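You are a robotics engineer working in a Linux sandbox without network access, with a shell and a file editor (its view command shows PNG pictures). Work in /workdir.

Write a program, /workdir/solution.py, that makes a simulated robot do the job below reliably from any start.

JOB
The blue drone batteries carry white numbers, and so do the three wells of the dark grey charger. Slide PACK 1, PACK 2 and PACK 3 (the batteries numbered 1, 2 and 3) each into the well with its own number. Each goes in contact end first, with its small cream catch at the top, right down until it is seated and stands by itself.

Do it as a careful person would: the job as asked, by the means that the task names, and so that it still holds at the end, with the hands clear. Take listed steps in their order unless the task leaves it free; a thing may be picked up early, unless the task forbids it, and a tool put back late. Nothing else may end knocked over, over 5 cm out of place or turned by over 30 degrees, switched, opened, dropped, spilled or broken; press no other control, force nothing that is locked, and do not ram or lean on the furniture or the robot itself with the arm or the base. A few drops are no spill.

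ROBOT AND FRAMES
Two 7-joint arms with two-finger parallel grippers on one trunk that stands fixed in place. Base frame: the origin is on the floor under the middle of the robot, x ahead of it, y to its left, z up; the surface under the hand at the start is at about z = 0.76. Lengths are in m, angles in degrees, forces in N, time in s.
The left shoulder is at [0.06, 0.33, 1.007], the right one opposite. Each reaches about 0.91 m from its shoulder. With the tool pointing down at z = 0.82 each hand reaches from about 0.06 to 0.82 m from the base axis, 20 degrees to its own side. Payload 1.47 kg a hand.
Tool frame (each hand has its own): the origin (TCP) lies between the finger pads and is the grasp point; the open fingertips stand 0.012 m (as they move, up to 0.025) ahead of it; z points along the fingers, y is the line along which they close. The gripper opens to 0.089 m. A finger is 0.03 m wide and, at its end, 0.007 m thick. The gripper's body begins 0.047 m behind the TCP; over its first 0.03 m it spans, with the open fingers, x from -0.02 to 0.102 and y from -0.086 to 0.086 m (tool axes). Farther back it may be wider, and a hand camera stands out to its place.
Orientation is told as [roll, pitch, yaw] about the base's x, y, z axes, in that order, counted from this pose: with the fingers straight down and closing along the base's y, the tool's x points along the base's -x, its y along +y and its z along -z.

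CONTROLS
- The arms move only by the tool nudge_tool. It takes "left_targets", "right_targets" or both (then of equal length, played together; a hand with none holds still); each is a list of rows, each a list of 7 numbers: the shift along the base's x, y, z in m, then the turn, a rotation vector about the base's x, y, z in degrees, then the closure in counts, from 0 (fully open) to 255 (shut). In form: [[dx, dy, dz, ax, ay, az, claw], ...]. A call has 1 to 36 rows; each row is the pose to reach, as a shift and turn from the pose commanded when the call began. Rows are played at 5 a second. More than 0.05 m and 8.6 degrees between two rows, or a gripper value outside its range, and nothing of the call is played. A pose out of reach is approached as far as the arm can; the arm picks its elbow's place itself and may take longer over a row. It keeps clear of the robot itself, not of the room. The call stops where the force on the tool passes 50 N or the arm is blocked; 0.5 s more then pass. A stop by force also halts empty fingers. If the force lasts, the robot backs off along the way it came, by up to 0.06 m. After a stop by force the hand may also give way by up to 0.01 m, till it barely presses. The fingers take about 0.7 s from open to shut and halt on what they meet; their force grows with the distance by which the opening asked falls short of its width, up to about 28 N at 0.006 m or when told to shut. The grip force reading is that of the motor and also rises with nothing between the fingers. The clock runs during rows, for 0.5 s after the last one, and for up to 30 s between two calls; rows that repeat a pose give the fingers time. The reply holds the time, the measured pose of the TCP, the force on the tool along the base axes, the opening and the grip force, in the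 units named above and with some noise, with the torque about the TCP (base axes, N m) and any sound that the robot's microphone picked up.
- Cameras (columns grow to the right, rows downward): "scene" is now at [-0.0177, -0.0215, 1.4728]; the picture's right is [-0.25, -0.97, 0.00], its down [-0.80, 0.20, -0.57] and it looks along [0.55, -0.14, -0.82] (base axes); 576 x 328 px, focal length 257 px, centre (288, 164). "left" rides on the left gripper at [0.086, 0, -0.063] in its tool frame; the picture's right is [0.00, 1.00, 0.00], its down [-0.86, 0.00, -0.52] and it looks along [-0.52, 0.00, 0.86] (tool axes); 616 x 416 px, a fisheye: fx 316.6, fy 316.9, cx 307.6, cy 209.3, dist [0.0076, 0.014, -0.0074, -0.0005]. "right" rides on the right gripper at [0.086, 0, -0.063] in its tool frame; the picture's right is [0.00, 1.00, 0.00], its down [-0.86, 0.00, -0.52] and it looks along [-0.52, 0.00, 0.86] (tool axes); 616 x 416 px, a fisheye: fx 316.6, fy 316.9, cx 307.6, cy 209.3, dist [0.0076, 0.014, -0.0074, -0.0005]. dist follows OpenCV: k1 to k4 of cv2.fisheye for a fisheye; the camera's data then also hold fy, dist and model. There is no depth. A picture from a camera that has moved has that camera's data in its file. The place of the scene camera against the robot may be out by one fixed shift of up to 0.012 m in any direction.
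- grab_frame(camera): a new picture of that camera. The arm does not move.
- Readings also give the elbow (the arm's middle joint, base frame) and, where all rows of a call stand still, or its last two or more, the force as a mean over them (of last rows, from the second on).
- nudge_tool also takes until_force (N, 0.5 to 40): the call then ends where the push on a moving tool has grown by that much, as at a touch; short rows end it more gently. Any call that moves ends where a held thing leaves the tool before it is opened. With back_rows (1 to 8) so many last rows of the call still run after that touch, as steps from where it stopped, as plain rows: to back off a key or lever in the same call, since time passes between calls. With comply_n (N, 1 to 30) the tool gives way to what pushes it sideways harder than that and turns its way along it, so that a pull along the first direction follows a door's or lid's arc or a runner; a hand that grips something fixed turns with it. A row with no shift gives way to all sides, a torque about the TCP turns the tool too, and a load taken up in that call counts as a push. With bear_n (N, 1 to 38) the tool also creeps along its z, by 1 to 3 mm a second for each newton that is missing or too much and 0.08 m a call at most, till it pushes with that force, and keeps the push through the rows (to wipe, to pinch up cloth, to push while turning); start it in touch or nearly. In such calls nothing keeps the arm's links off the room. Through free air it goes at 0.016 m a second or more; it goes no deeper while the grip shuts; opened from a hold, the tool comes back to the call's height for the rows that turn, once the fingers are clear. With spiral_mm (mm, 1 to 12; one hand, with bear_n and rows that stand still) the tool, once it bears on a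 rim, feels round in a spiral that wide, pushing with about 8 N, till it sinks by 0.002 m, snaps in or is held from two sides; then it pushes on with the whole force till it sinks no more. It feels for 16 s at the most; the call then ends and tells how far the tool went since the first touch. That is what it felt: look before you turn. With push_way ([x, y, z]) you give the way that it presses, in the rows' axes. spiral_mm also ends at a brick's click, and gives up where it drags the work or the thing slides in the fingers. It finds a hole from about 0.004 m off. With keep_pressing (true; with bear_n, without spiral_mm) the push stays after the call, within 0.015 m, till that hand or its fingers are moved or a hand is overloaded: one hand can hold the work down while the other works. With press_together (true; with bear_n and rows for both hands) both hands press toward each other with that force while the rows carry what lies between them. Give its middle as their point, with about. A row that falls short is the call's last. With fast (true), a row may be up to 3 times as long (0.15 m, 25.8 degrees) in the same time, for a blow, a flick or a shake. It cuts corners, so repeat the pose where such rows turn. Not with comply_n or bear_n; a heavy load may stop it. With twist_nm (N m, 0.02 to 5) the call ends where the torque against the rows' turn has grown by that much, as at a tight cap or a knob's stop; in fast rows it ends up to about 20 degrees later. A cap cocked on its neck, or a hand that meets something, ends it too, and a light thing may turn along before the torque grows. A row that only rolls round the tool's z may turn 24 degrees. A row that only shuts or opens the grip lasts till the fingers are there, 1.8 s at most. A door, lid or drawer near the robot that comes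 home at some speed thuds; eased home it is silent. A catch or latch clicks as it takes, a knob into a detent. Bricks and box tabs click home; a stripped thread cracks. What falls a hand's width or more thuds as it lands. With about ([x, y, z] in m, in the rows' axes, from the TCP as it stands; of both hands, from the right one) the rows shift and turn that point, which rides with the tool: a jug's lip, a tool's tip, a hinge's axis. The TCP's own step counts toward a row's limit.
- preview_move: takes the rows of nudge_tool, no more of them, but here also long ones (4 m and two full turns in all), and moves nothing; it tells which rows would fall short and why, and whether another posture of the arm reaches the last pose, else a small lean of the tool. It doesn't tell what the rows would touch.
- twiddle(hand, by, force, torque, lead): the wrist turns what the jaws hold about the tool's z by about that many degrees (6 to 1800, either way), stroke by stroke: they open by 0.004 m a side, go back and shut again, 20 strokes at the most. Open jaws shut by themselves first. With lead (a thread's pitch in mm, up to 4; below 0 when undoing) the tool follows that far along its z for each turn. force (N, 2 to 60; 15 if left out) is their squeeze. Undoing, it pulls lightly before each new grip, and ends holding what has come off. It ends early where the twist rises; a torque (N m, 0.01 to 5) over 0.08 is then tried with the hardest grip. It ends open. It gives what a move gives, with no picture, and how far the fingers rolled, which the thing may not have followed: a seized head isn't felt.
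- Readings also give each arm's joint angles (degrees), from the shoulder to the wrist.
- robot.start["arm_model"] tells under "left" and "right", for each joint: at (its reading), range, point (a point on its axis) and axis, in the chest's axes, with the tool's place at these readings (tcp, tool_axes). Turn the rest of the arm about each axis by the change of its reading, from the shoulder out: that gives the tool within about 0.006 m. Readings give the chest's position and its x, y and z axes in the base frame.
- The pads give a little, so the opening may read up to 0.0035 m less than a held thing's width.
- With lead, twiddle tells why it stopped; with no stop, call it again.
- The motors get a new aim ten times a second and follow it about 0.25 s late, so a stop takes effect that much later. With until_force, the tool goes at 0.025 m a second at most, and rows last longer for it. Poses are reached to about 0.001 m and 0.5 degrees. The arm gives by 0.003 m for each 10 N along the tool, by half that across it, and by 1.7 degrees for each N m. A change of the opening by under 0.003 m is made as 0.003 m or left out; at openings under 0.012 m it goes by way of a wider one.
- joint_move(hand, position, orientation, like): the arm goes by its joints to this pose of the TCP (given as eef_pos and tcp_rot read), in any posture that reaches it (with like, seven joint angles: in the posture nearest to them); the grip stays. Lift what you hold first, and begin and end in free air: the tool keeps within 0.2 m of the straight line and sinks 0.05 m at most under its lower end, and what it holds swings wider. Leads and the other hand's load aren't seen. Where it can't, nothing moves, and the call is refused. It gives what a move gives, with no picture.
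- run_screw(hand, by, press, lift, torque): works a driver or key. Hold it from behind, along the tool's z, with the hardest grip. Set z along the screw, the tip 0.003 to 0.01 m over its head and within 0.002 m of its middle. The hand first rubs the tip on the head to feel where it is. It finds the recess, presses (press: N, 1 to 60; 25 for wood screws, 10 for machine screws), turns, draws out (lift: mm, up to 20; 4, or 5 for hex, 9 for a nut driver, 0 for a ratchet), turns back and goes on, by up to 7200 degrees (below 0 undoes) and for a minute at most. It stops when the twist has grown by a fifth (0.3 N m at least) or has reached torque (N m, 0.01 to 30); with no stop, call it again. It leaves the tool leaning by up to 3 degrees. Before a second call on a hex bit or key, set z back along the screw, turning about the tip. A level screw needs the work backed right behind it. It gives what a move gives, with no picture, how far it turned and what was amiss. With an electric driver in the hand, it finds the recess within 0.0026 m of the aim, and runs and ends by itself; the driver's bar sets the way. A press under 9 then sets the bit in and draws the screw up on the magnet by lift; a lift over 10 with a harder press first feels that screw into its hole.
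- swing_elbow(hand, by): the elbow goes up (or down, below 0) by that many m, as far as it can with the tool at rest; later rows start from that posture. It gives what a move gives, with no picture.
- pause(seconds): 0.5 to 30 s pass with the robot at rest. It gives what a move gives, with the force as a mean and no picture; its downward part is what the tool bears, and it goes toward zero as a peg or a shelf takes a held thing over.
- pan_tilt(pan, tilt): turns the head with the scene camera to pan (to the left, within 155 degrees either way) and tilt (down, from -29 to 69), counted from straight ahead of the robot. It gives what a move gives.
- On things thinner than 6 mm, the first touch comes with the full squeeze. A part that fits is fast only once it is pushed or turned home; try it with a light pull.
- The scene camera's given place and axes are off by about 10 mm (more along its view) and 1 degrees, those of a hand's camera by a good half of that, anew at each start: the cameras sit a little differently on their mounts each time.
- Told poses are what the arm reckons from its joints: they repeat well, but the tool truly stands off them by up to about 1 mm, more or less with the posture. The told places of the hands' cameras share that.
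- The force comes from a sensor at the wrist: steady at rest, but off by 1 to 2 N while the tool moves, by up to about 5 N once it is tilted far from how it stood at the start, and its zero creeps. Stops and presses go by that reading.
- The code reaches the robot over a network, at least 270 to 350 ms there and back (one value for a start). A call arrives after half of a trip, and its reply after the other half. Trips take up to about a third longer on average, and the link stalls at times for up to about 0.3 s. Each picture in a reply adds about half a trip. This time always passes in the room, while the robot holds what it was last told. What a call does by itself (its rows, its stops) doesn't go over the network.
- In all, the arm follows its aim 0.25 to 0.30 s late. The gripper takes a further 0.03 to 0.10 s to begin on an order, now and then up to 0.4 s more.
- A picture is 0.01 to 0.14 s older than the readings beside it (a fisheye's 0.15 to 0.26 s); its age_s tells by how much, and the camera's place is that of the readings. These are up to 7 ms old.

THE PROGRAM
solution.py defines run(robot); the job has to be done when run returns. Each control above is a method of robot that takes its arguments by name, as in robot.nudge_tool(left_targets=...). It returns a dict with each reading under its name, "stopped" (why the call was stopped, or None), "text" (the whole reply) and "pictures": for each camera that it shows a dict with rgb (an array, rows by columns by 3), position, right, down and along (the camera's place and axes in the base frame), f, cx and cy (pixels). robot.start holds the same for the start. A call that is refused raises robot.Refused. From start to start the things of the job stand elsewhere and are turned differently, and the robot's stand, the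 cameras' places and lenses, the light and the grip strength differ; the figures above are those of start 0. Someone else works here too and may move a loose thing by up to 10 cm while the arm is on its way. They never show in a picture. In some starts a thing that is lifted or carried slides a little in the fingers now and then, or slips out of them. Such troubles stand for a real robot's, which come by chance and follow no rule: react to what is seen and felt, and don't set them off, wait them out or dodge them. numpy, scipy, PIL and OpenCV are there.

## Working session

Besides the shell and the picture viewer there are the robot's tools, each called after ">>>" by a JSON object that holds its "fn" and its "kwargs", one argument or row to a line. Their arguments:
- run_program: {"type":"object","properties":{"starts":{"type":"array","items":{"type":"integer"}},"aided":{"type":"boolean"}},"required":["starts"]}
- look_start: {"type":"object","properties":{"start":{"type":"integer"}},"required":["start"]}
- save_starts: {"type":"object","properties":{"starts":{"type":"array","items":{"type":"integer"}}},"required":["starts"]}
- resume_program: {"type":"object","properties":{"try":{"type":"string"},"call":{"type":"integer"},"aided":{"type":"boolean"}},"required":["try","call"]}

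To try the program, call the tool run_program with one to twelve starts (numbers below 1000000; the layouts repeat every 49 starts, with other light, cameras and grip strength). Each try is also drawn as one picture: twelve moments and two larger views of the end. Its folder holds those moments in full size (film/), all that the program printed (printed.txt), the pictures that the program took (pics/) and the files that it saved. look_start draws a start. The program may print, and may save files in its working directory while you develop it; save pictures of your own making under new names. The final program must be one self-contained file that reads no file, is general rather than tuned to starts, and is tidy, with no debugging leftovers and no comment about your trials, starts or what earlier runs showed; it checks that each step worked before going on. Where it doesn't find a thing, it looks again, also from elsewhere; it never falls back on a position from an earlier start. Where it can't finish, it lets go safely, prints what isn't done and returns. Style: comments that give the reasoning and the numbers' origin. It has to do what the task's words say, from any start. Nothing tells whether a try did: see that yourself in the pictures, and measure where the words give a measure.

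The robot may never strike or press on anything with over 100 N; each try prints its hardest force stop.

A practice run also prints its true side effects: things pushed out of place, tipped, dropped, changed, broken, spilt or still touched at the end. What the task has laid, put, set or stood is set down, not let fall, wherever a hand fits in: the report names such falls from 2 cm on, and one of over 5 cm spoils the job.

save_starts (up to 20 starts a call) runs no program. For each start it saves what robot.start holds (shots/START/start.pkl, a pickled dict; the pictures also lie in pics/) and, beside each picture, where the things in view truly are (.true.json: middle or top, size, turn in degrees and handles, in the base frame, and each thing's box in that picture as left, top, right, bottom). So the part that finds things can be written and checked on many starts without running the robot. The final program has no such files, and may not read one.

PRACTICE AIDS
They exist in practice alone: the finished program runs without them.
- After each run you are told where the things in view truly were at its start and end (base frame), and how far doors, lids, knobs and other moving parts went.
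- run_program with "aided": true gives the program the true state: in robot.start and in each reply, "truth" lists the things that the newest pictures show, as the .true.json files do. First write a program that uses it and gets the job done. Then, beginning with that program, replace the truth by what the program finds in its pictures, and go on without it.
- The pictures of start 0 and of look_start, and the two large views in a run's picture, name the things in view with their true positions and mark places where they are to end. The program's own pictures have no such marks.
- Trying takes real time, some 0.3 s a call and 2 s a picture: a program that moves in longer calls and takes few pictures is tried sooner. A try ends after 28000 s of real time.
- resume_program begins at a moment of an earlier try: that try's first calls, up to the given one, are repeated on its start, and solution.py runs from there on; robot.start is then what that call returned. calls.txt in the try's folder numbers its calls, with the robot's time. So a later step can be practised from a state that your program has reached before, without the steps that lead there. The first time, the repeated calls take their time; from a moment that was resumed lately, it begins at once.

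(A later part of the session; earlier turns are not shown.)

>>> {"fn": "run_program", "kwargs": {
  "starts": [6,31,22,39,13,14,15,17,18,20,21,23],
  "aided": true
}}

```text
start 6: the program ran to its end; ended at 654 s after 358 calls; force stops 0; side effects: mug was pushed out of place; picture: runs/015_start6/film.png
truly, at the start (base frame, m): drone battery middle [0.718, 0.095, 0.769], turned 180.0 degrees; right charger well top [0.54, 0.122, 0.77], turned 90.0 degrees; drone battery middle [0.424, -0.456, 0.769], turned 178.0 degrees; middle charger well top [0.54, 0.07, 0.77], turned 90.0 degrees; drone battery middle [0.666, -0.577, 0.769], turned -43.0 degrees; left charger well top [0.54, 0.018, 0.77], turned 90.0 degrees; pencil middle [0.422, 0.346, 0.849], turned -30.0 degrees; pen middle [0.45, 0.358, 0.835], turned -89.0 degrees; pen middle [0.474, 0.345, 0.835], turned -151.0 degrees; plain right-hand rear propeller middle [0.527, -0.363, 0.802], turned to 0.0 degrees (shut 0.0, open 360.0); pen middle [0.425, 0.316, 0.835], turned 28.0 degrees; plain right-hand rear propeller middle [0.527, -0.364, 0.8], turned to 0.0 degrees (shut 0.0, open 360.0); pencil middle [0.477, 0.314, 0.849], turned 151.0 degrees; printed propeller packet middle [0.437, -0.295, 0.765], turned -143.0 degrees; plain right-hand purple-tipped propeller middle [0.431, -0.296, 0.763], turned 47.0 degrees; plain right-hand purple-tipped propeller middle [0.427, -0.29, 0.762], turned 42.0 degrees
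truly, at the end (base frame, m): drone battery middle [0.54, 0.122, 0.807], turned 170.0 degrees; right charger well top [0.54, 0.122, 0.77], turned 90.0 degrees; drone battery middle [0.54, 0.069, 0.807], turned 28.0 degrees; middle charger well top [0.54, 0.07, 0.77], turned 90.0 degrees; drone battery middle [0.541, 0.017, 0.807], turned 30.0 degrees; left charger well top [0.54, 0.018, 0.77], turned 90.0 degrees; pencil middle [0.422, 0.346, 0.849], turned -30.0 degrees; filter case middle [0.467, -0.527, 0.776], turned -159.0 degrees; pen middle [0.45, 0.358, 0.835], turned -89.0 degrees; white paper slip middle [0.421, -0.528, 0.762], its own corners [[0.431, -0.565, 0.761], [0.428, -0.491, 0.763], [0.41, -0.492, 0.763], [0.413, -0.565, 0.761]], 100% lying open; filter case lid middle [0.437, -0.532, 0.764], turned -92.0 degrees; front right drone motor middle [0.555, -0.498, 0.808], turned to -0.0 degrees (shut 0.0, open 360.0); black usb lead middle [0.464, -0.667, 0.762]; pen middle [0.474, 0.345, 0.835], turned -151.0 degrees; small screwdriver middle [0.51, -0.594, 0.764], turned -156.0 degrees; front right drone arm middle [0.563, -0.492, 0.795], turned to 90.0 degrees (shut 0.0, open 90.0)
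truly, parts that move: plain right-hand rear propeller turns from 0 (shut) to 360 (open) degrees: 0 at the start, 0 to 0 on the way, -0 at the end; plain right-hand rear propeller turns from 0 (shut) to 360 (open) degrees: 0 at the start, 0 to 0 on the way, -0 at the end; rear right drone motor turns from 0 (shut) to 360 (open) degrees: 0 at the start, 0 to 0 on the way, -0 at the end; spray bottle trigger turns from 0 (shut) to 20 (open) degrees: -0 at the start, -0 to -0 on the way, -0 at the end; plain right-hand rear propeller turns from 0 (shut) to 360 (open) degrees: 0 at the start, 0 to 0 on the way, -0 at the end; STORE button slides from 0 (shut) to 2 (open) mm: -0 at the start, -0 to -0 on the way, -0 at the end; CHARGE button slides from 0 (shut) to 2 (open) mm: -0 at the start, -0 to -0 on the way, -0 at the end; TEST button slides from 0 (shut) to 2 (open) mm: -0 at the start, -0 to -0 on the way, -0 at the end
battery 1: the battery left the right hand
battery 1: battery 1 no longer lies as it did
battery 1: battery 1 no longer lies as it did
battery 1: the fingers did not get round battery 1
battery 3: the battery left the left hand
all three batteries are seated

start 31: the program ran to its end; ended at 466 s after 261 calls; force stops 0; side effects: none; picture: runs/015_start31/film.png
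truly, at the start (base frame, m): drone battery middle [0.824, 0.384, 0.769], turned -83.0 degrees; right charger well top [0.543, 0.15, 0.77], turned 135.0 degrees; drone battery middle [0.87, -0.341, 0.769], turned -137.0 degrees; middle charger well top [0.58, 0.113, 0.77], turned 135.0 degrees; drone battery middle [0.926, -0.287, 0.769], turned -141.0 degrees; left charger well top [0.617, 0.076, 0.77], turned 135.0 degrees; battery charger plug middle [0.507, 0.026, 0.818], turned 135.0 degrees; spray bottle trigger middle [0.433, 0.127, 0.985], turned to -0.0 degrees (shut 0.0, open 20.0); black phone middle [0.672, -0.163, 0.764], turned -132.0 degrees; spray bottle middle [0.403, 0.148, 0.895], turned 145.0 degrees; battery charger cord middle [0.506, 0.09, 0.766]; kitchen scale tare button middle [0.605, 0.513, 0.779], slid to -0.0 (shut 0.0, open 0.002); pen middle [0.339, 0.261, 0.835], turned -106.0 degrees; battery charger middle [0.6, 0.133, 0.779], turned 135.0 degrees; kitchen scale middle [0.583, 0.414, 0.769], turned 135.0 degrees; pen middle [0.313, 0.253, 0.835], turned -44.0 degrees
truly, at the end (base frame, m): drone battery middle [0.542, 0.15, 0.807], turned -145.0 degrees; right charger well top [0.543, 0.15, 0.77], turned 135.0 degrees; drone battery middle [0.58, 0.113, 0.807], turned 75.0 degrees; middle charger well top [0.58, 0.113, 0.77], turned 135.0 degrees; drone battery middle [0.617, 0.075, 0.807], turned 74.0 degrees; left charger well top [0.617, 0.076, 0.77], turned 135.0 degrees
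truly, parts that move: spray bottle trigger turns from 0 (shut) to 20 (open) degrees: -0 at the start, -0 to -0 on the way, -0 at the end; kitchen scale tare button slides from 0 (shut) to 2 (open) mm: -0 at the start, -0 to -0 on the way, -0 at the end; CHARGE button slides from 0 (shut) to 2 (open) mm: -0 at the start, -0 to -0 on the way, -0 at the end; STORE button slides from 0 (shut) to 2 (open) mm: -0 at the start, -0 to -0 on the way, -0 at the end; TEST button slides from 0 (shut) to 2 (open) mm: -0 at the start, -0 to -0 on the way, -0 at the end; plain right-hand rear propeller turns from 0 (shut) to 360 (open) degrees: 0 at the start, 0 to 0 on the way, 0 at the end; plain right-hand rear propeller turns from 0 (shut) to 360 (open) degrees: 0 at the start, 0 to 0 on the way, 0 at the end; battery catch slides from 0 (shut) to 2 (open) mm: -0 at the start, -0 to -0 on the way, -0 at the end
all three batteries are seated

start 22: the program ran to its end; ended at 393 s after 226 calls; force stops 0; side effects: none; picture: runs/015_start22/film.png
truly, at the start (base frame, m): drone battery middle [0.907, 0.388, 0.769], turned 60.0 degrees; right charger well top [0.543, 0.15, 0.77], turned 135.0 degrees; drone battery middle [0.87, -0.341, 0.769], turned -137.0 degrees; middle charger well top [0.58, 0.113, 0.77], turned 135.0 degrees; drone battery middle [0.788, -0.126, 0.769], turned 143.0 degrees; left charger well top [0.617, 0.076, 0.77], turned 135.0 degrees; spray bottle trigger middle [0.433, 0.127, 0.985], turned to -0.0 degrees (shut 0.0, open 20.0); battery charger plug middle [0.507, 0.026, 0.818], turned 135.0 degrees; spray bottle middle [0.403, 0.148, 0.895], turned 145.0 degrees; battery charger cord middle [0.506, 0.09, 0.766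]; black phone middle [0.672, -0.163, 0.764], turned -132.0 degrees; kitchen scale tare button middle [0.605, 0.513, 0.779], slid to -0.0 (shut 0.0, open 0.002); battery charger middle [0.6, 0.133, 0.779], turned 135.0 degrees; pen middle [0.324, 0.206, 0.835], turned 73.0 degrees; pencil middle [0.363, 0.241, 0.849], turned -164.0 degrees; marker pen middle [0.343, 0.219, 0.831], turned -118.0 degrees
truly, at the end (base frame, m): drone battery middle [0.542, 0.15, 0.807], turned -146.0 degrees; right charger well top [0.543, 0.15, 0.77], turned 135.0 degrees; drone battery middle [0.581, 0.113, 0.807], turned 78.0 degrees; middle charger well top [0.58, 0.113, 0.77], turned 135.0 degrees; drone battery middle [0.617, 0.077, 0.807], turned 74.0 degrees; left charger well top [0.617, 0.076, 0.77], turned 135.0 degrees
truly, parts that move: spray bottle trigger turns from 0 (shut) to 20 (open) degrees: -0 at the start, -0 to -0 on the way, -0 at the end; kitchen scale tare button slides from 0 (shut) to 2 (open) mm: -0 at the start, -0 to -0 on the way, -0 at the end; CHARGE button slides from 0 (shut) to 2 (open) mm: -0 at the start, -0 to -0 on the way, -0 at the end; STORE button slides from 0 (shut) to 2 (open) mm: -0 at the start, -0 to -0 on the way, -0 at the end; TEST button slides from 0 (shut) to 2 (open) mm: -0 at the start, -0 to -0 on the way, -0 at the end; plain right-hand rear propeller turns from 0 (shut) to 360 (open) degrees: 0 at the start, 0 to 0 on the way, 0 at the end; plain right-hand rear propeller turns from 0 (shut) to 360 (open) degrees: 0 at the start, 0 to 0 on the way, 0 at the end; battery catch slides from 0 (shut) to 2 (open) mm: -0 at the start, -0 to -0 on the way, -0 at the end
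battery 1: the fingers did not get round battery 1
all three batteries are seated

start 39: the program ran to its end; ended at 567 s after 322 calls; force stops 0; side effects: none; picture: runs/015_start39/film.png
truly, at the start (base frame, m): drone battery middle [0.407, -0.137, 0.769], turned 119.0 degrees; right charger well top [0.81, -0.122, 0.77], turned -90.0 degrees; drone battery middle [0.765, 0.295, 0.769], turned 176.0 degrees; middle charger well top [0.81, -0.07, 0.77], turned -90.0 degrees; drone battery middle [0.612, 0.425, 0.769], turned -5.0 degrees; left charger well top [0.81, -0.018, 0.77], turned -90.0 degrees; lid middle [0.534, 0.295, 0.866], turned -90.0 degrees; battery catch middle [0.391, -0.109, 0.778], slid to -0.0 (shut 0.0, open 0.002); propeller tub middle [0.534, 0.295, 0.814], turned -90.0 degrees; drone battery middle [0.53, -0.06, 0.769], turned -96.0 degrees; mug middle [0.64, 0.178, 0.807], turned 0.0 degrees; TEST button middle [0.583, 0.055, 0.782], slid to -0.0 (shut 0.0, open 0.002); kitchen scale tare button middle [0.509, -0.335, 0.779], slid to -0.0 (shut 0.0, open 0.002); kitchen scale middle [0.595, -0.28, 0.769], turned -90.0 degrees; rear left drone motor middle [0.681, 0.332, 0.794], turned to -0.0 degrees (shut 0.0, open 360.0); battery tester middle [0.62, 0.066, 0.779], turned -98.0 degrees
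truly, at the end (base frame, m): drone battery middle [0.758, -0.226, 0.769], turned 35.0 degrees; right charger well top [0.81, -0.122, 0.77], turned -90.0 degrees; drone battery middle [0.811, -0.07, 0.807], turned -152.0 degrees; middle charger well top [0.81, -0.07, 0.77], turned -90.0 degrees; drone battery middle [0.811, -0.018, 0.807], turned -152.0 degrees; left charger well top [0.81, -0.018, 0.77], turned -90.0 degrees; kitchen scale middle [0.595, -0.28, 0.769], turned -90.0 degrees; sponge middle [0.782, -0.304, 0.776]; STORE button middle [0.753, -0.13, 0.784], slid to -0.0 (shut 0.0, open 0.002); CHARGE button middle [0.753, -0.092, 0.784], slid to -0.0 (shut 0.0, open 0.002); pencil middle [0.873, -0.314, 0.849], turned -29.0 degrees; battery catch middle [0.802, -0.07, 0.839], slid to -0.0 (shut 0.0, open 0.002); pen middle [0.876, -0.345, 0.835], turned 29.0 degrees; battery charger middle [0.781, -0.07, 0.779], turned -90.0 degrees; spray bottle middle [0.91, -0.22, 0.895], turned -80.0 degrees; kitchen scale tare button middle [0.509, -0.335, 0.779], slid to -0.0 (shut 0.0, open 0.002)
truly, parts that move: battery catch slides from 0 (shut) to 2 (open) mm: -0 at the start, -0 to -0 on the way, -0 at the end; TEST button slides from 0 (shut) to 2 (open) mm: -0 at the start, -0 to -0 on the way, -0 at the end; kitchen scale tare button slides from 0 (shut) to 2 (open) mm: -0 at the start, -0 to -0 on the way, -0 at the end; rear left drone motor turns from 0 (shut) to 360 (open) degrees: -0 at the start, -4.6 to -0 on the way, -4.6 at the end; STORE button slides from 0 (shut) to 2 (open) mm: -0 at the start, -0 to -0 on the way, -0 at the end; CHARGE button slides from 0 (shut) to 2 (open) mm: -0 at the start, -0 to -0 on the way, -0 at the end; plain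 right-hand front propeller turns from 0 (shut) to 360 (open) degrees: -0 at the start, -0 to -0 on the way, -0 at the end; dotted left-hand rear propeller turns from 0 (shut) to 360 (open) degrees: -0 at the start, -6.2 to -0 on the way, -6.2 at the end
battery 1: battery 1 has swung in the fingers, or does not go into its well
battery 1: the battery left the left hand
battery 3: the battery left the right hand
battery 3: the charger or its numbers cannot be made out
Traceback (most recent call last):
  File "solution.py", line 2090, in run
    try: _run(_Proxy(robot))
         ~~~~^^^^^^^^^^^^^^^
  File "solution.py", line 1978, in run
    job.work()
    ~~~~~~~~^^
  File "solution.py", line 2016, in new
    t = _tm.process_time(); r = old(*a, **k); _S.dt = round(_tm.process_time() - t, 1)
                                ~~~^^^^^^^^^
  File "solution.py", line 1970, in work
    self.deliver(number)
    ~~~~~~~~~~~~^^^^^^^^
  File "solution.py", line 1955, in deliver
    self.advance(number)
    ~~~~~~~~~~~~^^^^^^^^
  File "solution.py", line 1941, in advance
    self.pick(number)
    ~~~~~~~~~^^^^^^^^
  File "solution.py", line 1768, in pick
    plan = self.plan_pick(pack.T, table_grips(pack.T, relief), number, {arm: self.takings(arm, number) for arm in self.arms})
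                                                                             ~~~~~~~~~~~~^^^^^^^^^^^^^
  File "solution.py", line 1683, in takings
    found = [(cost, grip, q) for grip in END_GRIPS for cost, q in self.insertions(arm, grip, number)[:1]]
                                                                  ~~~~~~~~~~~~~~~^^^^^^^^^^^^^^^^^^^
  File "solution.py", line 1676, in insertions
    T = self.charger @ seat(self.wells[number]) @ grip
        ~~~~~~~~~~~~~^~~~~~~~~~~~~~~~~~~~~~~~~~
ValueError: matmul: Input operand 0 does not have enough dimensions (has 0, gufunc core with signature (n?,k),(k,m?)->(n?,m?) requires 1)

start 13: the program ran to its end; ended at 322 s after 177 calls; force stops 0; side effects: none; picture: runs/015_start13/film.png
truly, at the start (base frame, m): drone battery middle [0.878, 0.208, 0.769], turned 147.0 degrees; right charger well top [0.49, 0.122, 0.77], turned 90.0 degrees; drone battery middle [0.374, -0.456, 0.769], turned 178.0 degrees; middle charger well top [0.49, 0.07, 0.77], turned 90.0 degrees; drone battery middle [0.63, -0.554, 0.769], turned 103.0 degrees; left charger well top [0.49, 0.018, 0.77], turned 90.0 degrees; dotted left-hand rear propeller middle [0.602, -0.324, 0.802], turned to -0.0 degrees (shut 0.0, open 360.0); dotted left-hand rear propeller middle [0.602, -0.325, 0.8], turned to -0.0 degrees (shut 0.0, open 360.0); plain right-hand rear propeller middle [0.477, -0.364, 0.802], turned to 0.0 degrees (shut 0.0, open 360.0); plain right-hand rear propeller middle [0.477, -0.364, 0.8], turned to 0.0 degrees (shut 0.0, open 360.0); rear left drone motor middle [0.619, -0.333, 0.794], turned to -0.0 degrees (shut 0.0, open 360.0); rear left drone arm middle [0.603, -0.35, 0.786], turned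 to 52.0 degrees (shut 0.0, open 52.0); drone battery flap middle [0.547, -0.37, 0.779], turned to -0.0 degrees (shut 0.0, open 115.0); rear right drone motor middle [0.468, -0.381, 0.794], turned to 0.0 degrees (shut 0.0, open 360.0); rear right drone arm middle [0.491, -0.386, 0.786], turned to 52.0 degrees (shut 0.0, open 52.0); drone power button middle [0.573, -0.451, 0.804], slid to -0.0 (shut 0.0, open 0.002)
truly, at the end (base frame, m): drone battery middle [0.491, 0.123, 0.807], turned 169.0 degrees; right charger well top [0.49, 0.122, 0.77], turned 90.0 degrees; drone battery middle [0.49, 0.07, 0.807], turned 29.0 degrees; middle charger well top [0.49, 0.07, 0.77], turned 90.0 degrees; drone battery middle [0.49, 0.017, 0.807], turned 29.0 degrees; left charger well top [0.49, 0.018, 0.77], turned 90.0 degrees; front right drone motor middle [0.505, -0.498, 0.808], turned to 0.0 degrees (shut 0.0, open 360.0); pencil middle [0.372, 0.345, 0.849], turned -30.0 degrees; filter case middle [0.416, -0.528, 0.776], turned -159.0 degrees; pen middle [0.401, 0.358, 0.835], turned -89.0 degrees; filter case lid middle [0.386, -0.532, 0.764], turned -92.0 degrees; white paper slip middle [0.37, -0.528, 0.762], its own corners [[0.381, -0.565, 0.761], [0.378, -0.491, 0.763], [0.36, -0.492, 0.763], [0.363, -0.566, 0.761]], 100% lying open; front right drone arm middle [0.513, -0.493, 0.795], turned to 90.0 degrees (shut 0.0, open 90.0); pen middle [0.424, 0.345, 0.835], turned -151.0 degrees; black usb lead middle [0.414, -0.667, 0.762]; small screwdriver middle [0.46, -0.595, 0.764], turned -156.0 degrees
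truly, parts that move: dotted left-hand rear propeller turns from 0 (shut) to 360 (open) degrees: -0 at the start, -0 to -0 on the way, -0 at the end; dotted left-hand rear propeller turns from 0 (shut) to 360 (open) degrees: -0 at the start, -0 to -0 on the way, -0 at the end; plain right-hand rear propeller turns from 0 (shut) to 360 (open) degrees: 0 at the start, 0 to 0 on the way, 0 at the end; plain right-hand rear propeller turns from 0 (shut) to 360 (open) degrees: 0 at the start, 0 to 0 on the way, 0 at the end; rear left drone motor turns from 0 (shut) to 360 (open) degrees: -0 at the start, -0 to -0 on the way, -0 at the end; rear left drone arm turns from 0 (shut) to 52 (open) degrees: 52 at the start, 52 to 52 on the way, 52 at the end; drone battery flap turns from 0 (shut) to 115 (open) degrees: -0 at the start, -0 to -0 on the way, -0 at the end; rear right drone motor turns from 0 (shut) to 360 (open) degrees: 0 at the start, 0 to 0 on the way, 0 at the end
all three batteries are seated

start 14: the program ran to its end; ended at 418 s after 250 calls; force stops 0; side effects: battery is still touched; picture: runs/015_start14/film.png
truly, at the start (base frame, m): drone battery middle [0.695, 0.031, 0.769], turned -62.0 degrees; right charger well top [0.54, 0.022, 0.77], turned 90.0 degrees; drone battery middle [0.424, -0.556, 0.769], turned 178.0 degrees; middle charger well top [0.54, -0.03, 0.77], turned 90.0 degrees; drone battery middle [0.502, -0.558, 0.769], turned 174.0 degrees; left charger well top [0.54, -0.082, 0.77], turned 90.0 degrees; spray bottle trigger middle [0.446, 0.084, 0.985], turned to -0.0 degrees (shut 0.0, open 20.0); battery charger plug middle [0.427, -0.04, 0.818], turned 90.0 degrees; spray bottle middle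 [0.44, 0.12, 0.895], turned 100.0 degrees; plain right-hand rear propeller middle [0.527, -0.464, 0.802], turned to 0.0 degrees (shut 0.0, open 360.0); plain right-hand rear propeller middle [0.527, -0.464, 0.8], turned to 0.0 degrees (shut 0.0, open 360.0); rear right drone motor middle [0.518, -0.481, 0.794], turned to 0.0 degrees (shut 0.0, open 360.0); battery charger middle [0.568, -0.03, 0.779], turned 90.0 degrees; battery charger cord middle [0.471, 0.006, 0.766]; rear right drone arm middle [0.541, -0.486, 0.786], turned to 52.0 degrees (shut 0.0, open 52.0); dotted left-hand green-tipped propeller middle [0.487, -0.415, 0.761], turned 28.0 degrees
truly, at the end (base frame, m): drone battery middle [0.513, -0.037, 1.023], turned 180.0 degrees; right charger well top [0.54, 0.022, 0.77], turned 90.0 degrees; drone battery middle [0.54, -0.03, 0.807], turned 28.0 degrees; middle charger well top [0.54, -0.03, 0.77], turned 90.0 degrees; drone battery middle [0.54, -0.083, 0.807], turned 29.0 degrees; left charger well top [0.54, -0.082, 0.77], turned 90.0 degrees; battery catch middle [0.492, -0.037, 1.049], slid to -0.0 (shut 0.0, open 0.002); spray bottle trigger middle [0.446, 0.084, 0.985], turned to -0.0 degrees (shut 0.0, open 20.0); battery charger plug middle [0.427, -0.04, 0.818], turned 90.0 degrees; spray bottle middle [0.44, 0.12, 0.895], turned 100.0 degrees; battery charger middle [0.568, -0.03, 0.779], turned 90.0 degrees; CHARGE button middle [0.597, -0.008, 0.784], slid to -0.0 (shut 0.0, open 0.002); battery charger cord middle [0.471, 0.006, 0.766]; STORE button middle [0.597, 0.03, 0.784], slid to -0.0 (shut 0.0, open 0.002); pencil middle [0.477, 0.214, 0.849], turned 151.0 degrees; pen middle [0.425, 0.216, 0.835], turned 28.0 degrees
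truly, parts that move: spray bottle trigger turns from 0 (shut) to 20 (open) degrees: -0 at the start, -0 to -0 on the way, -0 at the end; plain right-hand rear propeller turns from 0 (shut) to 360 (open) degrees: 0 at the start, 0 to 0 on the way, 0 at the end; plain right-hand rear propeller turns from 0 (shut) to 360 (open) degrees: 0 at the start, 0 to 0 on the way, 0 at the end; rear right drone motor turns from 0 (shut) to 360 (open) degrees: 0 at the start, 0 to 0 on the way, 0 at the end; rear right drone arm turns from 0 (shut) to 52 (open) degrees: 52 at the start, 52 to 52 on the way, 52 at the end; CHARGE button slides from 0 (shut) to 2 (open) mm: -0 at the start, -0 to -0 on the way, -0 at the end; dotted left-hand rear propeller turns from 0 (shut) to 360 (open) degrees: -0 at the start, -0 to -0 on the way, -0 at the end; dotted left-hand rear propeller turns from 0 (shut) to 360 (open) degrees: -0 at the start, -0 to -0 on the way, -0 at the end
battery 2: the battery left the right hand
battery 3: the fingers did not get round battery 3
battery 3: the charger or its numbers cannot be made out
Traceback (most recent call last):
  File "solution.py", line 2090, in run
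    try: _run(_Proxy(robot))
         ~~~~^^^^^^^^^^^^^^^
  File "solution.py", line 1978, in run
    job.work()
    ~~~~~~~~^^
  File "solution.py", line 2016, in new
    t = _tm.process_time(); r = old(*a, **k); _S.dt = round(_tm.process_time() - t, 1)
                                ~~~^^^^^^^^^
  File "solution.py", line 1970, in work
    self.deliver(number)
    ~~~~~~~~~~~~^^^^^^^^
  File "solution.py", line 1955, in deliver
    self.advance(number)
    ~~~~~~~~~~~~^^^^^^^^
  File "solution.py", line 1943, in advance
    self.lay_down(arm, number, for_good=True)
    ~~~~~~~~~~~~~^^^^^^^^^^^^^^^^^^^^^^^^^^^^
  File "solution.py", line 2016, in new
    t = _tm.process_time(); r = old(*a, **k); _S.dt = round(_tm.process_time() - t, 1)
                                ~~~^^^^^^^^^
  File "solution.py", line 1846, in lay_down
    if resting(arm.grip)[2, 0] > 0.5 and self.hand_over(arm, number, [(0, grip, None) for grip in FLAT_GRIPS]):
                                         ~~~~~~~~~~~~~~^^^^^^^^^^^^^^^^^^^^^^^^^^^^^^^^^^^^^^^^^^^^^^^^^^^^^^^
  File "solution.py", line 1814, in hand_over
    if plan := self.plan_meeting(giver, taken, onward):
               ~~~~~~~~~~~~~~~~~^^^^^^^^^^^^^^^^^^^^^^
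  File "solution.py", line 2016, in new
    t = _tm.process_time(); r = old(*a, **k); _S.dt = round(_tm.process_time() - t, 1)
                                ~~~^^^^^^^^^
  File "solution.py", line 1749, in plan_meeting
    + norm(at - giver.T[:3, 3], axis=1) + norm(at - self.charger[:3, 3], axis=1))
                                                    ~~~~~~~~~~~~^^^^^^^
TypeError: 'NoneType' object is not subscriptable

start 15: the program ran to its end; ended at 366 s after 213 calls; force stops 0; side effects: none; picture: runs/015_start15/film.png
truly, at the start (base frame, m): drone battery middle [0.775, 0.108, 0.769], turned 1.0 degrees; right charger well top [0.54, 0.072, 0.77], turned 90.0 degrees; drone battery middle [0.424, -0.506, 0.769], turned 178.0 degrees; middle charger well top [0.54, 0.02, 0.77], turned 90.0 degrees; drone battery middle [0.659, -0.329, 0.769], turned -46.0 degrees; left charger well top [0.54, -0.032, 0.77], turned 90.0 degrees; spray bottle trigger middle [0.446, 0.134, 0.985], turned to -0.0 degrees (shut 0.0, open 20.0); spray bottle middle [0.44, 0.17, 0.895], turned 100.0 degrees; battery charger plug middle [0.427, 0.01, 0.818], turned 90.0 degrees; pencil middle [0.477, 0.264, 0.849], turned 151.0 degrees; STORE button middle [0.597, 0.08, 0.784], slid to -0.0 (shut 0.0, open 0.002); CHARGE button middle [0.597, 0.042, 0.784], slid to -0.0 (shut 0.0, open 0.002); battery charger middle [0.568, 0.02, 0.779], turned 90.0 degrees; battery charger cord middle [0.471, 0.056, 0.766]; marker pen middle [0.447, 0.263, 0.831], turned -163.0 degrees; pen middle [0.425, 0.266, 0.835], turned 28.0 degrees
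truly, at the end (base frame, m): drone battery middle [0.54, 0.072, 0.807], turned 170.0 degrees; right charger well top [0.54, 0.072, 0.77], turned 90.0 degrees; drone battery middle [0.54, 0.019, 0.807], turned 28.0 degrees; middle charger well top [0.54, 0.02, 0.77], turned 90.0 degrees; drone battery middle [0.541, -0.032, 0.807], turned 28.0 degrees; left charger well top [0.54, -0.032, 0.77], turned 90.0 degrees; filter case middle [0.467, -0.577, 0.776], turned -159.0 degrees; front right drone motor middle [0.555, -0.548, 0.808], turned to 0.0 degrees (shut 0.0, open 360.0); white paper slip middle [0.421, -0.578, 0.762], its own corners [[0.431, -0.615, 0.761], [0.428, -0.541, 0.763], [0.41, -0.542, 0.763], [0.413, -0.615, 0.761]], 100% lying open; filter case lid middle [0.437, -0.582, 0.764], turned -92.0 degrees; front right drone arm middle [0.563, -0.542, 0.795], turned to 90.0 degrees (shut 0.0, open 90.0); rear right drone motor middle [0.518, -0.43, 0.794], turned to 0.0 degrees (shut 0.0, open 360.0); small screwdriver middle [0.51, -0.644, 0.764], turned -156.0 degrees; black usb lead middle [0.464, -0.717, 0.762]; pencil middle [0.422, 0.296, 0.849], turned -30.0 degrees; white plastic sleeve middle [0.416, -0.432, 0.765], turned -135.0 degrees
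truly, parts that move: spray bottle trigger turns from 0 (shut) to 20 (open) degrees: -0 at the start, -0 to -0 on the way, -0 at the end; STORE button slides from 0 (shut) to 2 (open) mm: -0 at the start, -0 to -0 on the way, -0 at the end; CHARGE button slides from 0 (shut) to 2 (open) mm: -0 at the start, -0 to -0 on the way, -0 at the end; plain right-hand rear propeller turns from 0 (shut) to 360 (open) degrees: 0 at the start, 0 to 0 on the way, 0 at the end; plain right-hand rear propeller turns from 0 (shut) to 360 (open) degrees: 0 at the start, 0 to 0 on the way, 0 at the end; TEST button slides from 0 (shut) to 2 (open) mm: -0 at the start, -0 to -0 on the way, -0 at the end; dotted left-hand rear propeller turns from 0 (shut) to 360 (open) degrees: -0 at the start, -0 to -0 on the way, -0 at the end; dotted left-hand rear propeller turns from 0 (shut) to 360 (open) degrees: -0 at the start, -0 to -0 on the way, -0 at the end
all three batteries are seated

start 17: the program ran to its end; ended at 340 s after 188 calls; force stops 0; side effects: none; picture: runs/015_start17/film.png
truly, at the start (base frame, m): drone battery middle [0.449, -0.172, 0.769], turned 157.0 degrees; right charger well top [0.81, -0.322, 0.77], turned -90.0 degrees; drone battery middle [0.926, 0.256, 0.769], turned -2.0 degrees; middle charger well top [0.81, -0.27, 0.77], turned -90.0 degrees; drone battery middle [0.681, 0.355, 0.769], turned -89.0 degrees; left charger well top [0.81, -0.218, 0.77], turned -90.0 degrees; battery catch middle [0.527, -0.292, 0.778], slid to -0.0 (shut 0.0, open 0.002); drone battery middle [0.53, -0.26, 0.769], turned -96.0 degrees; lid middle [0.534, 0.095, 0.866], turned -90.0 degrees; battery catch middle [0.419, -0.159, 0.778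], slid to -0.0 (shut 0.0, open 0.002); TEST button middle [0.583, -0.145, 0.782], slid to -0.0 (shut 0.0, open 0.002); propeller tub middle [0.534, 0.095, 0.814], turned -90.0 degrees; kitchen scale middle [0.595, -0.48, 0.769], turned -90.0 degrees; battery tester middle [0.62, -0.134, 0.779], turned -98.0 degrees; kitchen scale tare button middle [0.509, -0.535, 0.779], slid to -0.0 (shut 0.0, open 0.002); plain right-hand front propeller middle [0.653, 0.234, 0.816], turned to -0.0 degrees (shut 0.0, open 360.0)
truly, at the end (base frame, m): drone battery middle [0.809, -0.322, 0.807], turned -10.0 degrees; right charger well top [0.81, -0.322, 0.77], turned -90.0 degrees; drone battery middle [0.811, -0.271, 0.807], turned -152.0 degrees; middle charger well top [0.81, -0.27, 0.77], turned -90.0 degrees; drone battery middle [0.811, -0.217, 0.807], turned -152.0 degrees; left charger well top [0.81, -0.218, 0.77], turned -90.0 degrees; remote's COMPASS button middle [0.547, 0.599, 0.793], slid to -0.0 (shut 0.0, open 0.002); remote's LEVEL button middle [0.543, 0.627, 0.793], slid to -0.0 (shut 0.0, open 0.002); remote's PHOTO button middle [0.55, 0.571, 0.793], slid to -0.0 (shut 0.0, open 0.002); kitchen scale tare button middle [0.509, -0.535, 0.779], slid to -0.0 (shut 0.0, open 0.002); remote's MOTORS button middle [0.54, 0.654, 0.793], slid to -0.0 (shut 0.0, open 0.002); yaw stick middle [0.595, 0.575, 0.81], turned to -0.0 degrees (shut 0.0, open 25.0); camera tilt slider middle [0.565, 0.645, 0.796], slid to 0.0 (shut 0.0, open 0.032); throttle stick middle [0.581, 0.69, 0.81], turned to -0.0 degrees (shut 0.0, open 25.0); drone remote middle [0.575, 0.631, 0.775], turned -83.0 degrees; usb stick middle [0.382, 0.804, 0.768], turned 6.0 degrees
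truly, parts that move: battery catch slides from 0 (shut) to 2 (open) mm: -0 at the start, -0 to -0 on the way, -0 at the end; TEST button slides from 0 (shut) to 2 (open) mm: -0 at the start, -0 to -0 on the way, -0 at the end; kitchen scale tare button slides from 0 (shut) to 2 (open) mm: -0 at the start, -0 to -0 on the way, -0 at the end; plain right-hand front propeller turns from 0 (shut) to 360 (open) degrees: -0 at the start, -0 to -0 on the way, -0 at the end; CHARGE button slides from 0 (shut) to 2 (open) mm: -0 at the start, -0 to -0 on the way, -0 at the end; STORE button slides from 0 (shut) to 2 (open) mm: -0 at the start, -0 to -0 on the way, -0 at the end; plain right-hand front propeller turns from 0 (shut) to 360 (open) degrees: -0 at the start, -0 to -0 on the way, -0 at the end; front left drone motor turns from 0 (shut) to 360 (open) degrees: -0 at the start, -0 to -0 on the way, -0 at the end
all three batteries are seated

start 18: the program ran to its end; ended at 406 s after 236 calls; force stops 0; side effects: none; picture: runs/015_start18/film.png
truly, at the start (base frame, m): drone battery middle [0.873, -0.19, 0.769], turned 22.0 degrees; right charger well top [0.54, 0.072, 0.77], turned 90.0 degrees; drone battery middle [0.424, -0.506, 0.769], turned 178.0 degrees; middle charger well top [0.54, 0.02, 0.77], turned 90.0 degrees; drone battery middle [0.636, -0.319, 0.769], turned 79.0 degrees; left charger well top [0.54, -0.032, 0.77], turned 90.0 degrees; spray bottle trigger middle [0.446, 0.134, 0.985], turned to -0.0 degrees (shut 0.0, open 20.0); spray bottle middle [0.44, 0.17, 0.895], turned 100.0 degrees; battery charger plug middle [0.427, 0.01, 0.818], turned 90.0 degrees; black phone middle [0.41, -0.24, 0.764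], turned -177.0 degrees; pencil middle [0.477, 0.264, 0.849], turned 151.0 degrees; pen middle [0.425, 0.266, 0.835], turned 28.0 degrees; battery charger cord middle [0.471, 0.056, 0.766]; plain right-hand purple-tipped propeller middle [0.427, -0.34, 0.762], turned 42.0 degrees; plain right-hand purple-tipped propeller middle [0.431, -0.346, 0.763], turned 47.0 degrees; printed propeller packet middle [0.437, -0.345, 0.765], turned -143.0 degrees
truly, at the end (base frame, m): drone battery middle [0.541, 0.072, 0.807], turned 170.0 degrees; right charger well top [0.54, 0.072, 0.77], turned 90.0 degrees; drone battery middle [0.541, 0.019, 0.807], turned 29.0 degrees; middle charger well top [0.54, 0.02, 0.77], turned 90.0 degrees; drone battery middle [0.54, -0.032, 0.807], turned 31.0 degrees; left charger well top [0.54, -0.032, 0.77], turned 90.0 degrees; filter case middle [0.467, -0.577, 0.776], turned -159.0 degrees; front right drone motor middle [0.555, -0.548, 0.808], turned to 0.0 degrees (shut 0.0, open 360.0); white paper slip middle [0.421, -0.578, 0.762], its own corners [[0.431, -0.615, 0.761], [0.428, -0.541, 0.763], [0.41, -0.542, 0.763], [0.413, -0.615, 0.761]], 100% lying open; filter case lid middle [0.437, -0.582, 0.764], turned -92.0 degrees; front right drone arm middle [0.563, -0.542, 0.795], turned to 90.0 degrees (shut 0.0, open 90.0); small screwdriver middle [0.51, -0.644, 0.764], turned -156.0 degrees; pencil middle [0.422, 0.296, 0.849], turned -30.0 degrees; black usb lead middle [0.464, -0.717, 0.762]; plain right-hand rear propeller middle [0.527, -0.413, 0.802], turned to 0.0 degrees (shut 0.0, open 360.0); white plastic sleeve middle [0.416, -0.432, 0.765], turned -135.0 degrees
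truly, parts that move: spray bottle trigger turns from 0 (shut) to 20 (open) degrees: -0 at the start, -0 to -0 on the way, -0 at the end; plain right-hand rear propeller turns from 0 (shut) to 360 (open) degrees: 0 at the start, 0 to 0 on the way, 0 at the end; STORE button slides from 0 (shut) to 2 (open) mm: -0 at the start, -0 to -0 on the way, -0 at the end; CHARGE button slides from 0 (shut) to 2 (open) mm: -0 at the start, -0 to -0 on the way, -0 at the end; plain right-hand rear propeller turns from 0 (shut) to 360 (open) degrees: 0 at the start, 0 to 0 on the way, 0 at the end; plain right-hand rear propeller turns from 0 (shut) to 360 (open) degrees: 0 at the start, 0 to 0 on the way, 0 at the end; TEST button slides from 0 (shut) to 2 (open) mm: -0 at the start, -0 to -0 on the way, -0 at the end; dotted left-hand rear propeller turns from 0 (shut) to 360 (open) degrees: -0 at the start, -0 to -0 on the way, -0 at the end
battery 3: the battery left the right hand
all three batteries are seated

start 20: the program ran to its end; ended at 405 s after 224 calls; force stops 0; side effects: none; picture: runs/015_start20/film.png
truly, at the start (base frame, m): drone battery middle [0.785, -0.154, 0.769], turned -139.0 degrees; right charger well top [0.39, 0.022, 0.77], turned 90.0 degrees; drone battery middle [0.274, -0.556, 0.769], turned 178.0 degrees; middle charger well top [0.39, -0.03, 0.77], turned 90.0 degrees; drone battery middle [0.352, -0.558, 0.769], turned 174.0 degrees; left charger well top [0.39, -0.082, 0.77], turned 90.0 degrees; drone power button middle [0.474, -0.551, 0.804], slid to -0.0 (shut 0.0, open 0.002); plain right-hand front propeller middle [0.543, -0.534, 0.814], turned to -0.0 degrees (shut 0.0, open 360.0); plain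 right-hand front propeller middle [0.547, -0.534, 0.816], turned to -0.0 degrees (shut 0.0, open 360.0); plain right-hand rear propeller middle [0.377, -0.464, 0.802], turned to 0.0 degrees (shut 0.0, open 360.0); plain right-hand rear propeller middle [0.377, -0.464, 0.8], turned to 0.0 degrees (shut 0.0, open 360.0); spray bottle trigger middle [0.296, 0.084, 0.985], turned to -0.0 degrees (shut 0.0, open 20.0); dotted left-hand rear propeller middle [0.502, -0.424, 0.802], turned to -0.0 degrees (shut 0.0, open 360.0); green drone middle [0.467, -0.529, 0.782], turned -72.0 degrees; dotted left-hand rear propeller middle [0.502, -0.424, 0.8], turned to -0.0 degrees (shut 0.0, open 360.0); front right drone motor middle [0.405, -0.598, 0.808], turned to 0.0 degrees (shut 0.0, open 360.0)
truly, at the end (base frame, m): drone battery middle [0.389, 0.023, 0.807], turned 170.0 degrees; right charger well top [0.39, 0.022, 0.77], turned 90.0 degrees; drone battery middle [0.39, -0.03, 0.807], turned 30.0 degrees; middle charger well top [0.39, -0.03, 0.77], turned 90.0 degrees; drone battery middle [0.39, -0.083, 0.807], turned 30.0 degrees; left charger well top [0.39, -0.082, 0.77], turned 90.0 degrees; front right drone motor middle [0.405, -0.598, 0.808], turned to 0.0 degrees (shut 0.0, open 360.0); front right drone arm middle [0.413, -0.592, 0.795], turned to 90.0 degrees (shut 0.0, open 90.0); lens filter middle [0.352, -0.629, 0.783], turned -161.0 degrees; plain right-hand rear propeller middle [0.377, -0.464, 0.802], turned to 0.0 degrees (shut 0.0, open 360.0); plain right-hand rear propeller middle [0.377, -0.464, 0.8], turned to 0.0 degrees (shut 0.0, open 360.0); lens filter middle [0.314, -0.609, 0.778], turned -158.0 degrees; lens filter middle [0.324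, -0.641, 0.779], turned -159.0 degrees; rear right drone arm middle [0.391, -0.486, 0.786], turned to 52.0 degrees (shut 0.0, open 52.0); green drone middle [0.467, -0.529, 0.782], turned -72.0 degrees; filter case middle [0.317, -0.625, 0.776], turned -158.0 degrees
truly, parts that move: drone power button slides from 0 (shut) to 2 (open) mm: -0 at the start, -0 to -0 on the way, -0 at the end; plain right-hand front propeller turns from 0 (shut) to 360 (open) degrees: -0 at the start, -0 to -0 on the way, -0 at the end; plain right-hand front propeller turns from 0 (shut) to 360 (open) degrees: -0 at the start, -0 to -0 on the way, -0 at the end; plain right-hand rear propeller turns from 0 (shut) to 360 (open) degrees: 0 at the start, 0 to 0 on the way, 0 at the end; plain right-hand rear propeller turns from 0 (shut) to 360 (open) degrees: 0 at the start, 0 to 0 on the way, 0 at the end; spray bottle trigger turns from 0 (shut) to 20 (open) degrees: -0 at the start, -0 to -0 on the way, -0 at the end; dotted left-hand rear propeller turns from 0 (shut) to 360 (open) degrees: -0 at the start, -0 to -0 on the way, -0 at the end; dotted left-hand rear propeller turns from 0 (shut) to 360 (open) degrees: -0 at the start, -0 to -0 on the way, -0 at the end
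battery 3: the battery left the right hand
battery 3: the battery left the right hand
all three batteries are seated

start 21: the program ran to its end; ended at 467 s after 247 calls; force stops 0; side effects: none; picture: runs/015_start21/film.png
truly, at the start (base frame, m): drone battery middle [0.833, 0.338, 0.769], turned -139.0 degrees; right charger well top [0.543, 0.079, 0.77], turned 135.0 degrees; drone battery middle [0.87, -0.412, 0.769], turned -137.0 degrees; middle charger well top [0.58, 0.042, 0.77], turned 135.0 degrees; drone battery middle [0.846, -0.168, 0.769], turned -110.0 degrees; left charger well top [0.617, 0.006, 0.77], turned 135.0 degrees; battery charger plug middle [0.507, -0.045, 0.818], turned 135.0 degrees; black phone middle [0.672, -0.233, 0.764], turned -132.0 degrees; spray bottle trigger middle [0.433, 0.057, 0.985], turned to -0.0 degrees (shut 0.0, open 20.0); plain right-hand purple-tipped propeller middle [0.755, -0.292, 0.762], turned 87.0 degrees; printed propeller packet middle [0.765, -0.289, 0.765], turned -98.0 degrees; plain right-hand purple-tipped propeller middle [0.762, -0.294, 0.763], turned 92.0 degrees; dotted left-hand purple-tipped propeller middle [0.77, -0.297, 0.762], turned -92.0 degrees; battery charger cord middle [0.506, 0.019, 0.766]; screw dish middle [0.735, -0.042, 0.775], turned 135.0 degrees; dotted left-hand green-tipped propeller middle [0.801, -0.272, 0.761], turned 81.0 degrees
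truly, at the end (base frame, m): drone battery middle [0.544, 0.08, 0.807], turned -146.0 degrees; right charger well top [0.543, 0.079, 0.77], turned 135.0 degrees; drone battery middle [0.58, 0.042, 0.807], turned 74.0 degrees; middle charger well top [0.58, 0.042, 0.77], turned 135.0 degrees; drone battery middle [0.617, 0.006, 0.807], turned 76.0 degrees; left charger well top [0.617, 0.006, 0.77], turned 135.0 degrees
truly, parts that move: spray bottle trigger turns from 0 (shut) to 20 (open) degrees: -0 at the start, -0 to -0 on the way, -0 at the end; kitchen scale tare button slides from 0 (shut) to 2 (open) mm: -0 at the start, -0 to -0 on the way, -0 at the end; CHARGE button slides from 0 (shut) to 2 (open) mm: -0 at the start, -0 to -0 on the way, -0 at the end; STORE button slides from 0 (shut) to 2 (open) mm: -0 at the start, -0 to -0 on the way, -0 at the end; TEST button slides from 0 (shut) to 2 (open) mm: -0 at the start, -0 to -0 on the way, -0 at the end; plain right-hand rear propeller turns from 0 (shut) to 360 (open) degrees: 0 at the start, 0 to 0 on the way, 0 at the end; plain right-hand rear propeller turns from 0 (shut) to 360 (open) degrees: 0 at the start, 0 to 0 on the way, 0 at the end; rear right drone motor turns from 0 (shut) to 360 (open) degrees: 0 at the start, 0 to 0 on the way, 0 at the end
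battery 2: the battery has slid too far for the other hand's grip
battery 3: the battery left the left hand
all three batteries are seated

start 23: the program ran to its end; ended at 346 s after 200 calls; force stops 0; side effects: none; picture: runs/015_start23/film.png
truly, at the start (base frame, m): drone battery middle [0.872, 0.195, 0.769], turned 33.0 degrees; right charger well top [0.49, 0.122, 0.77], turned 90.0 degrees; drone battery middle [0.374, -0.456, 0.769], turned 178.0 degrees; middle charger well top [0.49, 0.07, 0.77], turned 90.0 degrees; drone battery middle [0.452, -0.458, 0.769], turned 174.0 degrees; left charger well top [0.49, 0.018, 0.77], turned 90.0 degrees; dotted left-hand rear propeller middle [0.602, -0.324, 0.802], turned to -0.0 degrees (shut 0.0, open 360.0); dotted left-hand rear propeller middle [0.602, -0.325, 0.8], turned to -0.0 degrees (shut 0.0, open 360.0); plain right-hand rear propeller middle [0.477, -0.364, 0.802], turned to 0.0 degrees (shut 0.0, open 360.0); plain right-hand rear propeller middle [0.477, -0.364, 0.8], turned to 0.0 degrees (shut 0.0, open 360.0); rear left drone motor middle [0.619, -0.333, 0.794], turned to -0.0 degrees (shut 0.0, open 360.0); rear left drone arm middle [0.603, -0.35, 0.786], turned to 52.0 degrees (shut 0.0, open 52.0); drone battery flap middle [0.547, -0.37, 0.779], turned to -0.0 degrees (shut 0.0, open 115.0); rear right drone motor middle [0.468, -0.381, 0.794], turned to 0.0 degrees (shut 0.0, open 360.0); rear right drone arm middle [0.491, -0.386, 0.786], turned to 52.0 degrees (shut 0.0, open 52.0); drone power button middle [0.573, -0.451, 0.804], slid to -0.0 (shut 0.0, open 0.002)
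truly, at the end (base frame, m): drone battery middle [0.49, 0.123, 0.807], turned 169.0 degrees; right charger well top [0.49, 0.122, 0.77], turned 90.0 degrees; drone battery middle [0.489, 0.07, 0.807], turned 29.0 degrees; middle charger well top [0.49, 0.07, 0.77], turned 90.0 degrees; drone battery middle [0.49, 0.017, 0.807], turned 30.0 degrees; left charger well top [0.49, 0.018, 0.77], turned 90.0 degrees; front right drone motor middle [0.505, -0.498, 0.808], turned to 0.0 degrees (shut 0.0, open 360.0); filter case middle [0.416, -0.528, 0.776], turned -159.0 degrees; pencil middle [0.372, 0.345, 0.849], turned -30.0 degrees; pen middle [0.401, 0.358, 0.835], turned -89.0 degrees; filter case lid middle [0.386, -0.532, 0.764], turned -92.0 degrees; white paper slip middle [0.37, -0.528, 0.762], its own corners [[0.381, -0.565, 0.761], [0.378, -0.491, 0.763], [0.36, -0.492, 0.763], [0.363, -0.566, 0.761]], 100% lying open; front right drone arm middle [0.513, -0.493, 0.795], turned to 90.0 degrees (shut 0.0, open 90.0); black usb lead middle [0.414, -0.667, 0.762]; small screwdriver middle [0.46, -0.595, 0.764], turned -156.0 degrees; pen middle [0.424, 0.345, 0.835], turned -151.0 degrees
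truly, parts that move: dotted left-hand rear propeller turns from 0 (shut) to 360 (open) degrees: -0 at the start, -0 to -0 on the way, -0 at the end; dotted left-hand rear propeller turns from 0 (shut) to 360 (open) degrees: -0 at the start, -0 to -0 on the way, -0 at the end; plain right-hand rear propeller turns from 0 (shut) to 360 (open) degrees: 0 at the start, 0 to 0 on the way, 0 at the end; plain right-hand rear propeller turns from 0 (shut) to 360 (open) degrees: 0 at the start, 0 to 0 on the way, 0 at the end; rear left drone motor turns from 0 (shut) to 360 (open) degrees: -0 at the start, -0 to -0 on the way, -0 at the end; rear left drone arm turns from 0 (shut) to 52 (open) degrees: 52 at the start, 52 to 52 on the way, 52 at the end; drone battery flap turns from 0 (shut) to 115 (open) degrees: -0 at the start, -0 to -0 on the way, -0 at the end; rear right drone motor turns from 0 (shut) to 360 (open) degrees: 0 at the start, 0 to 0 on the way, 0 at the end
all three batteries are seated
```

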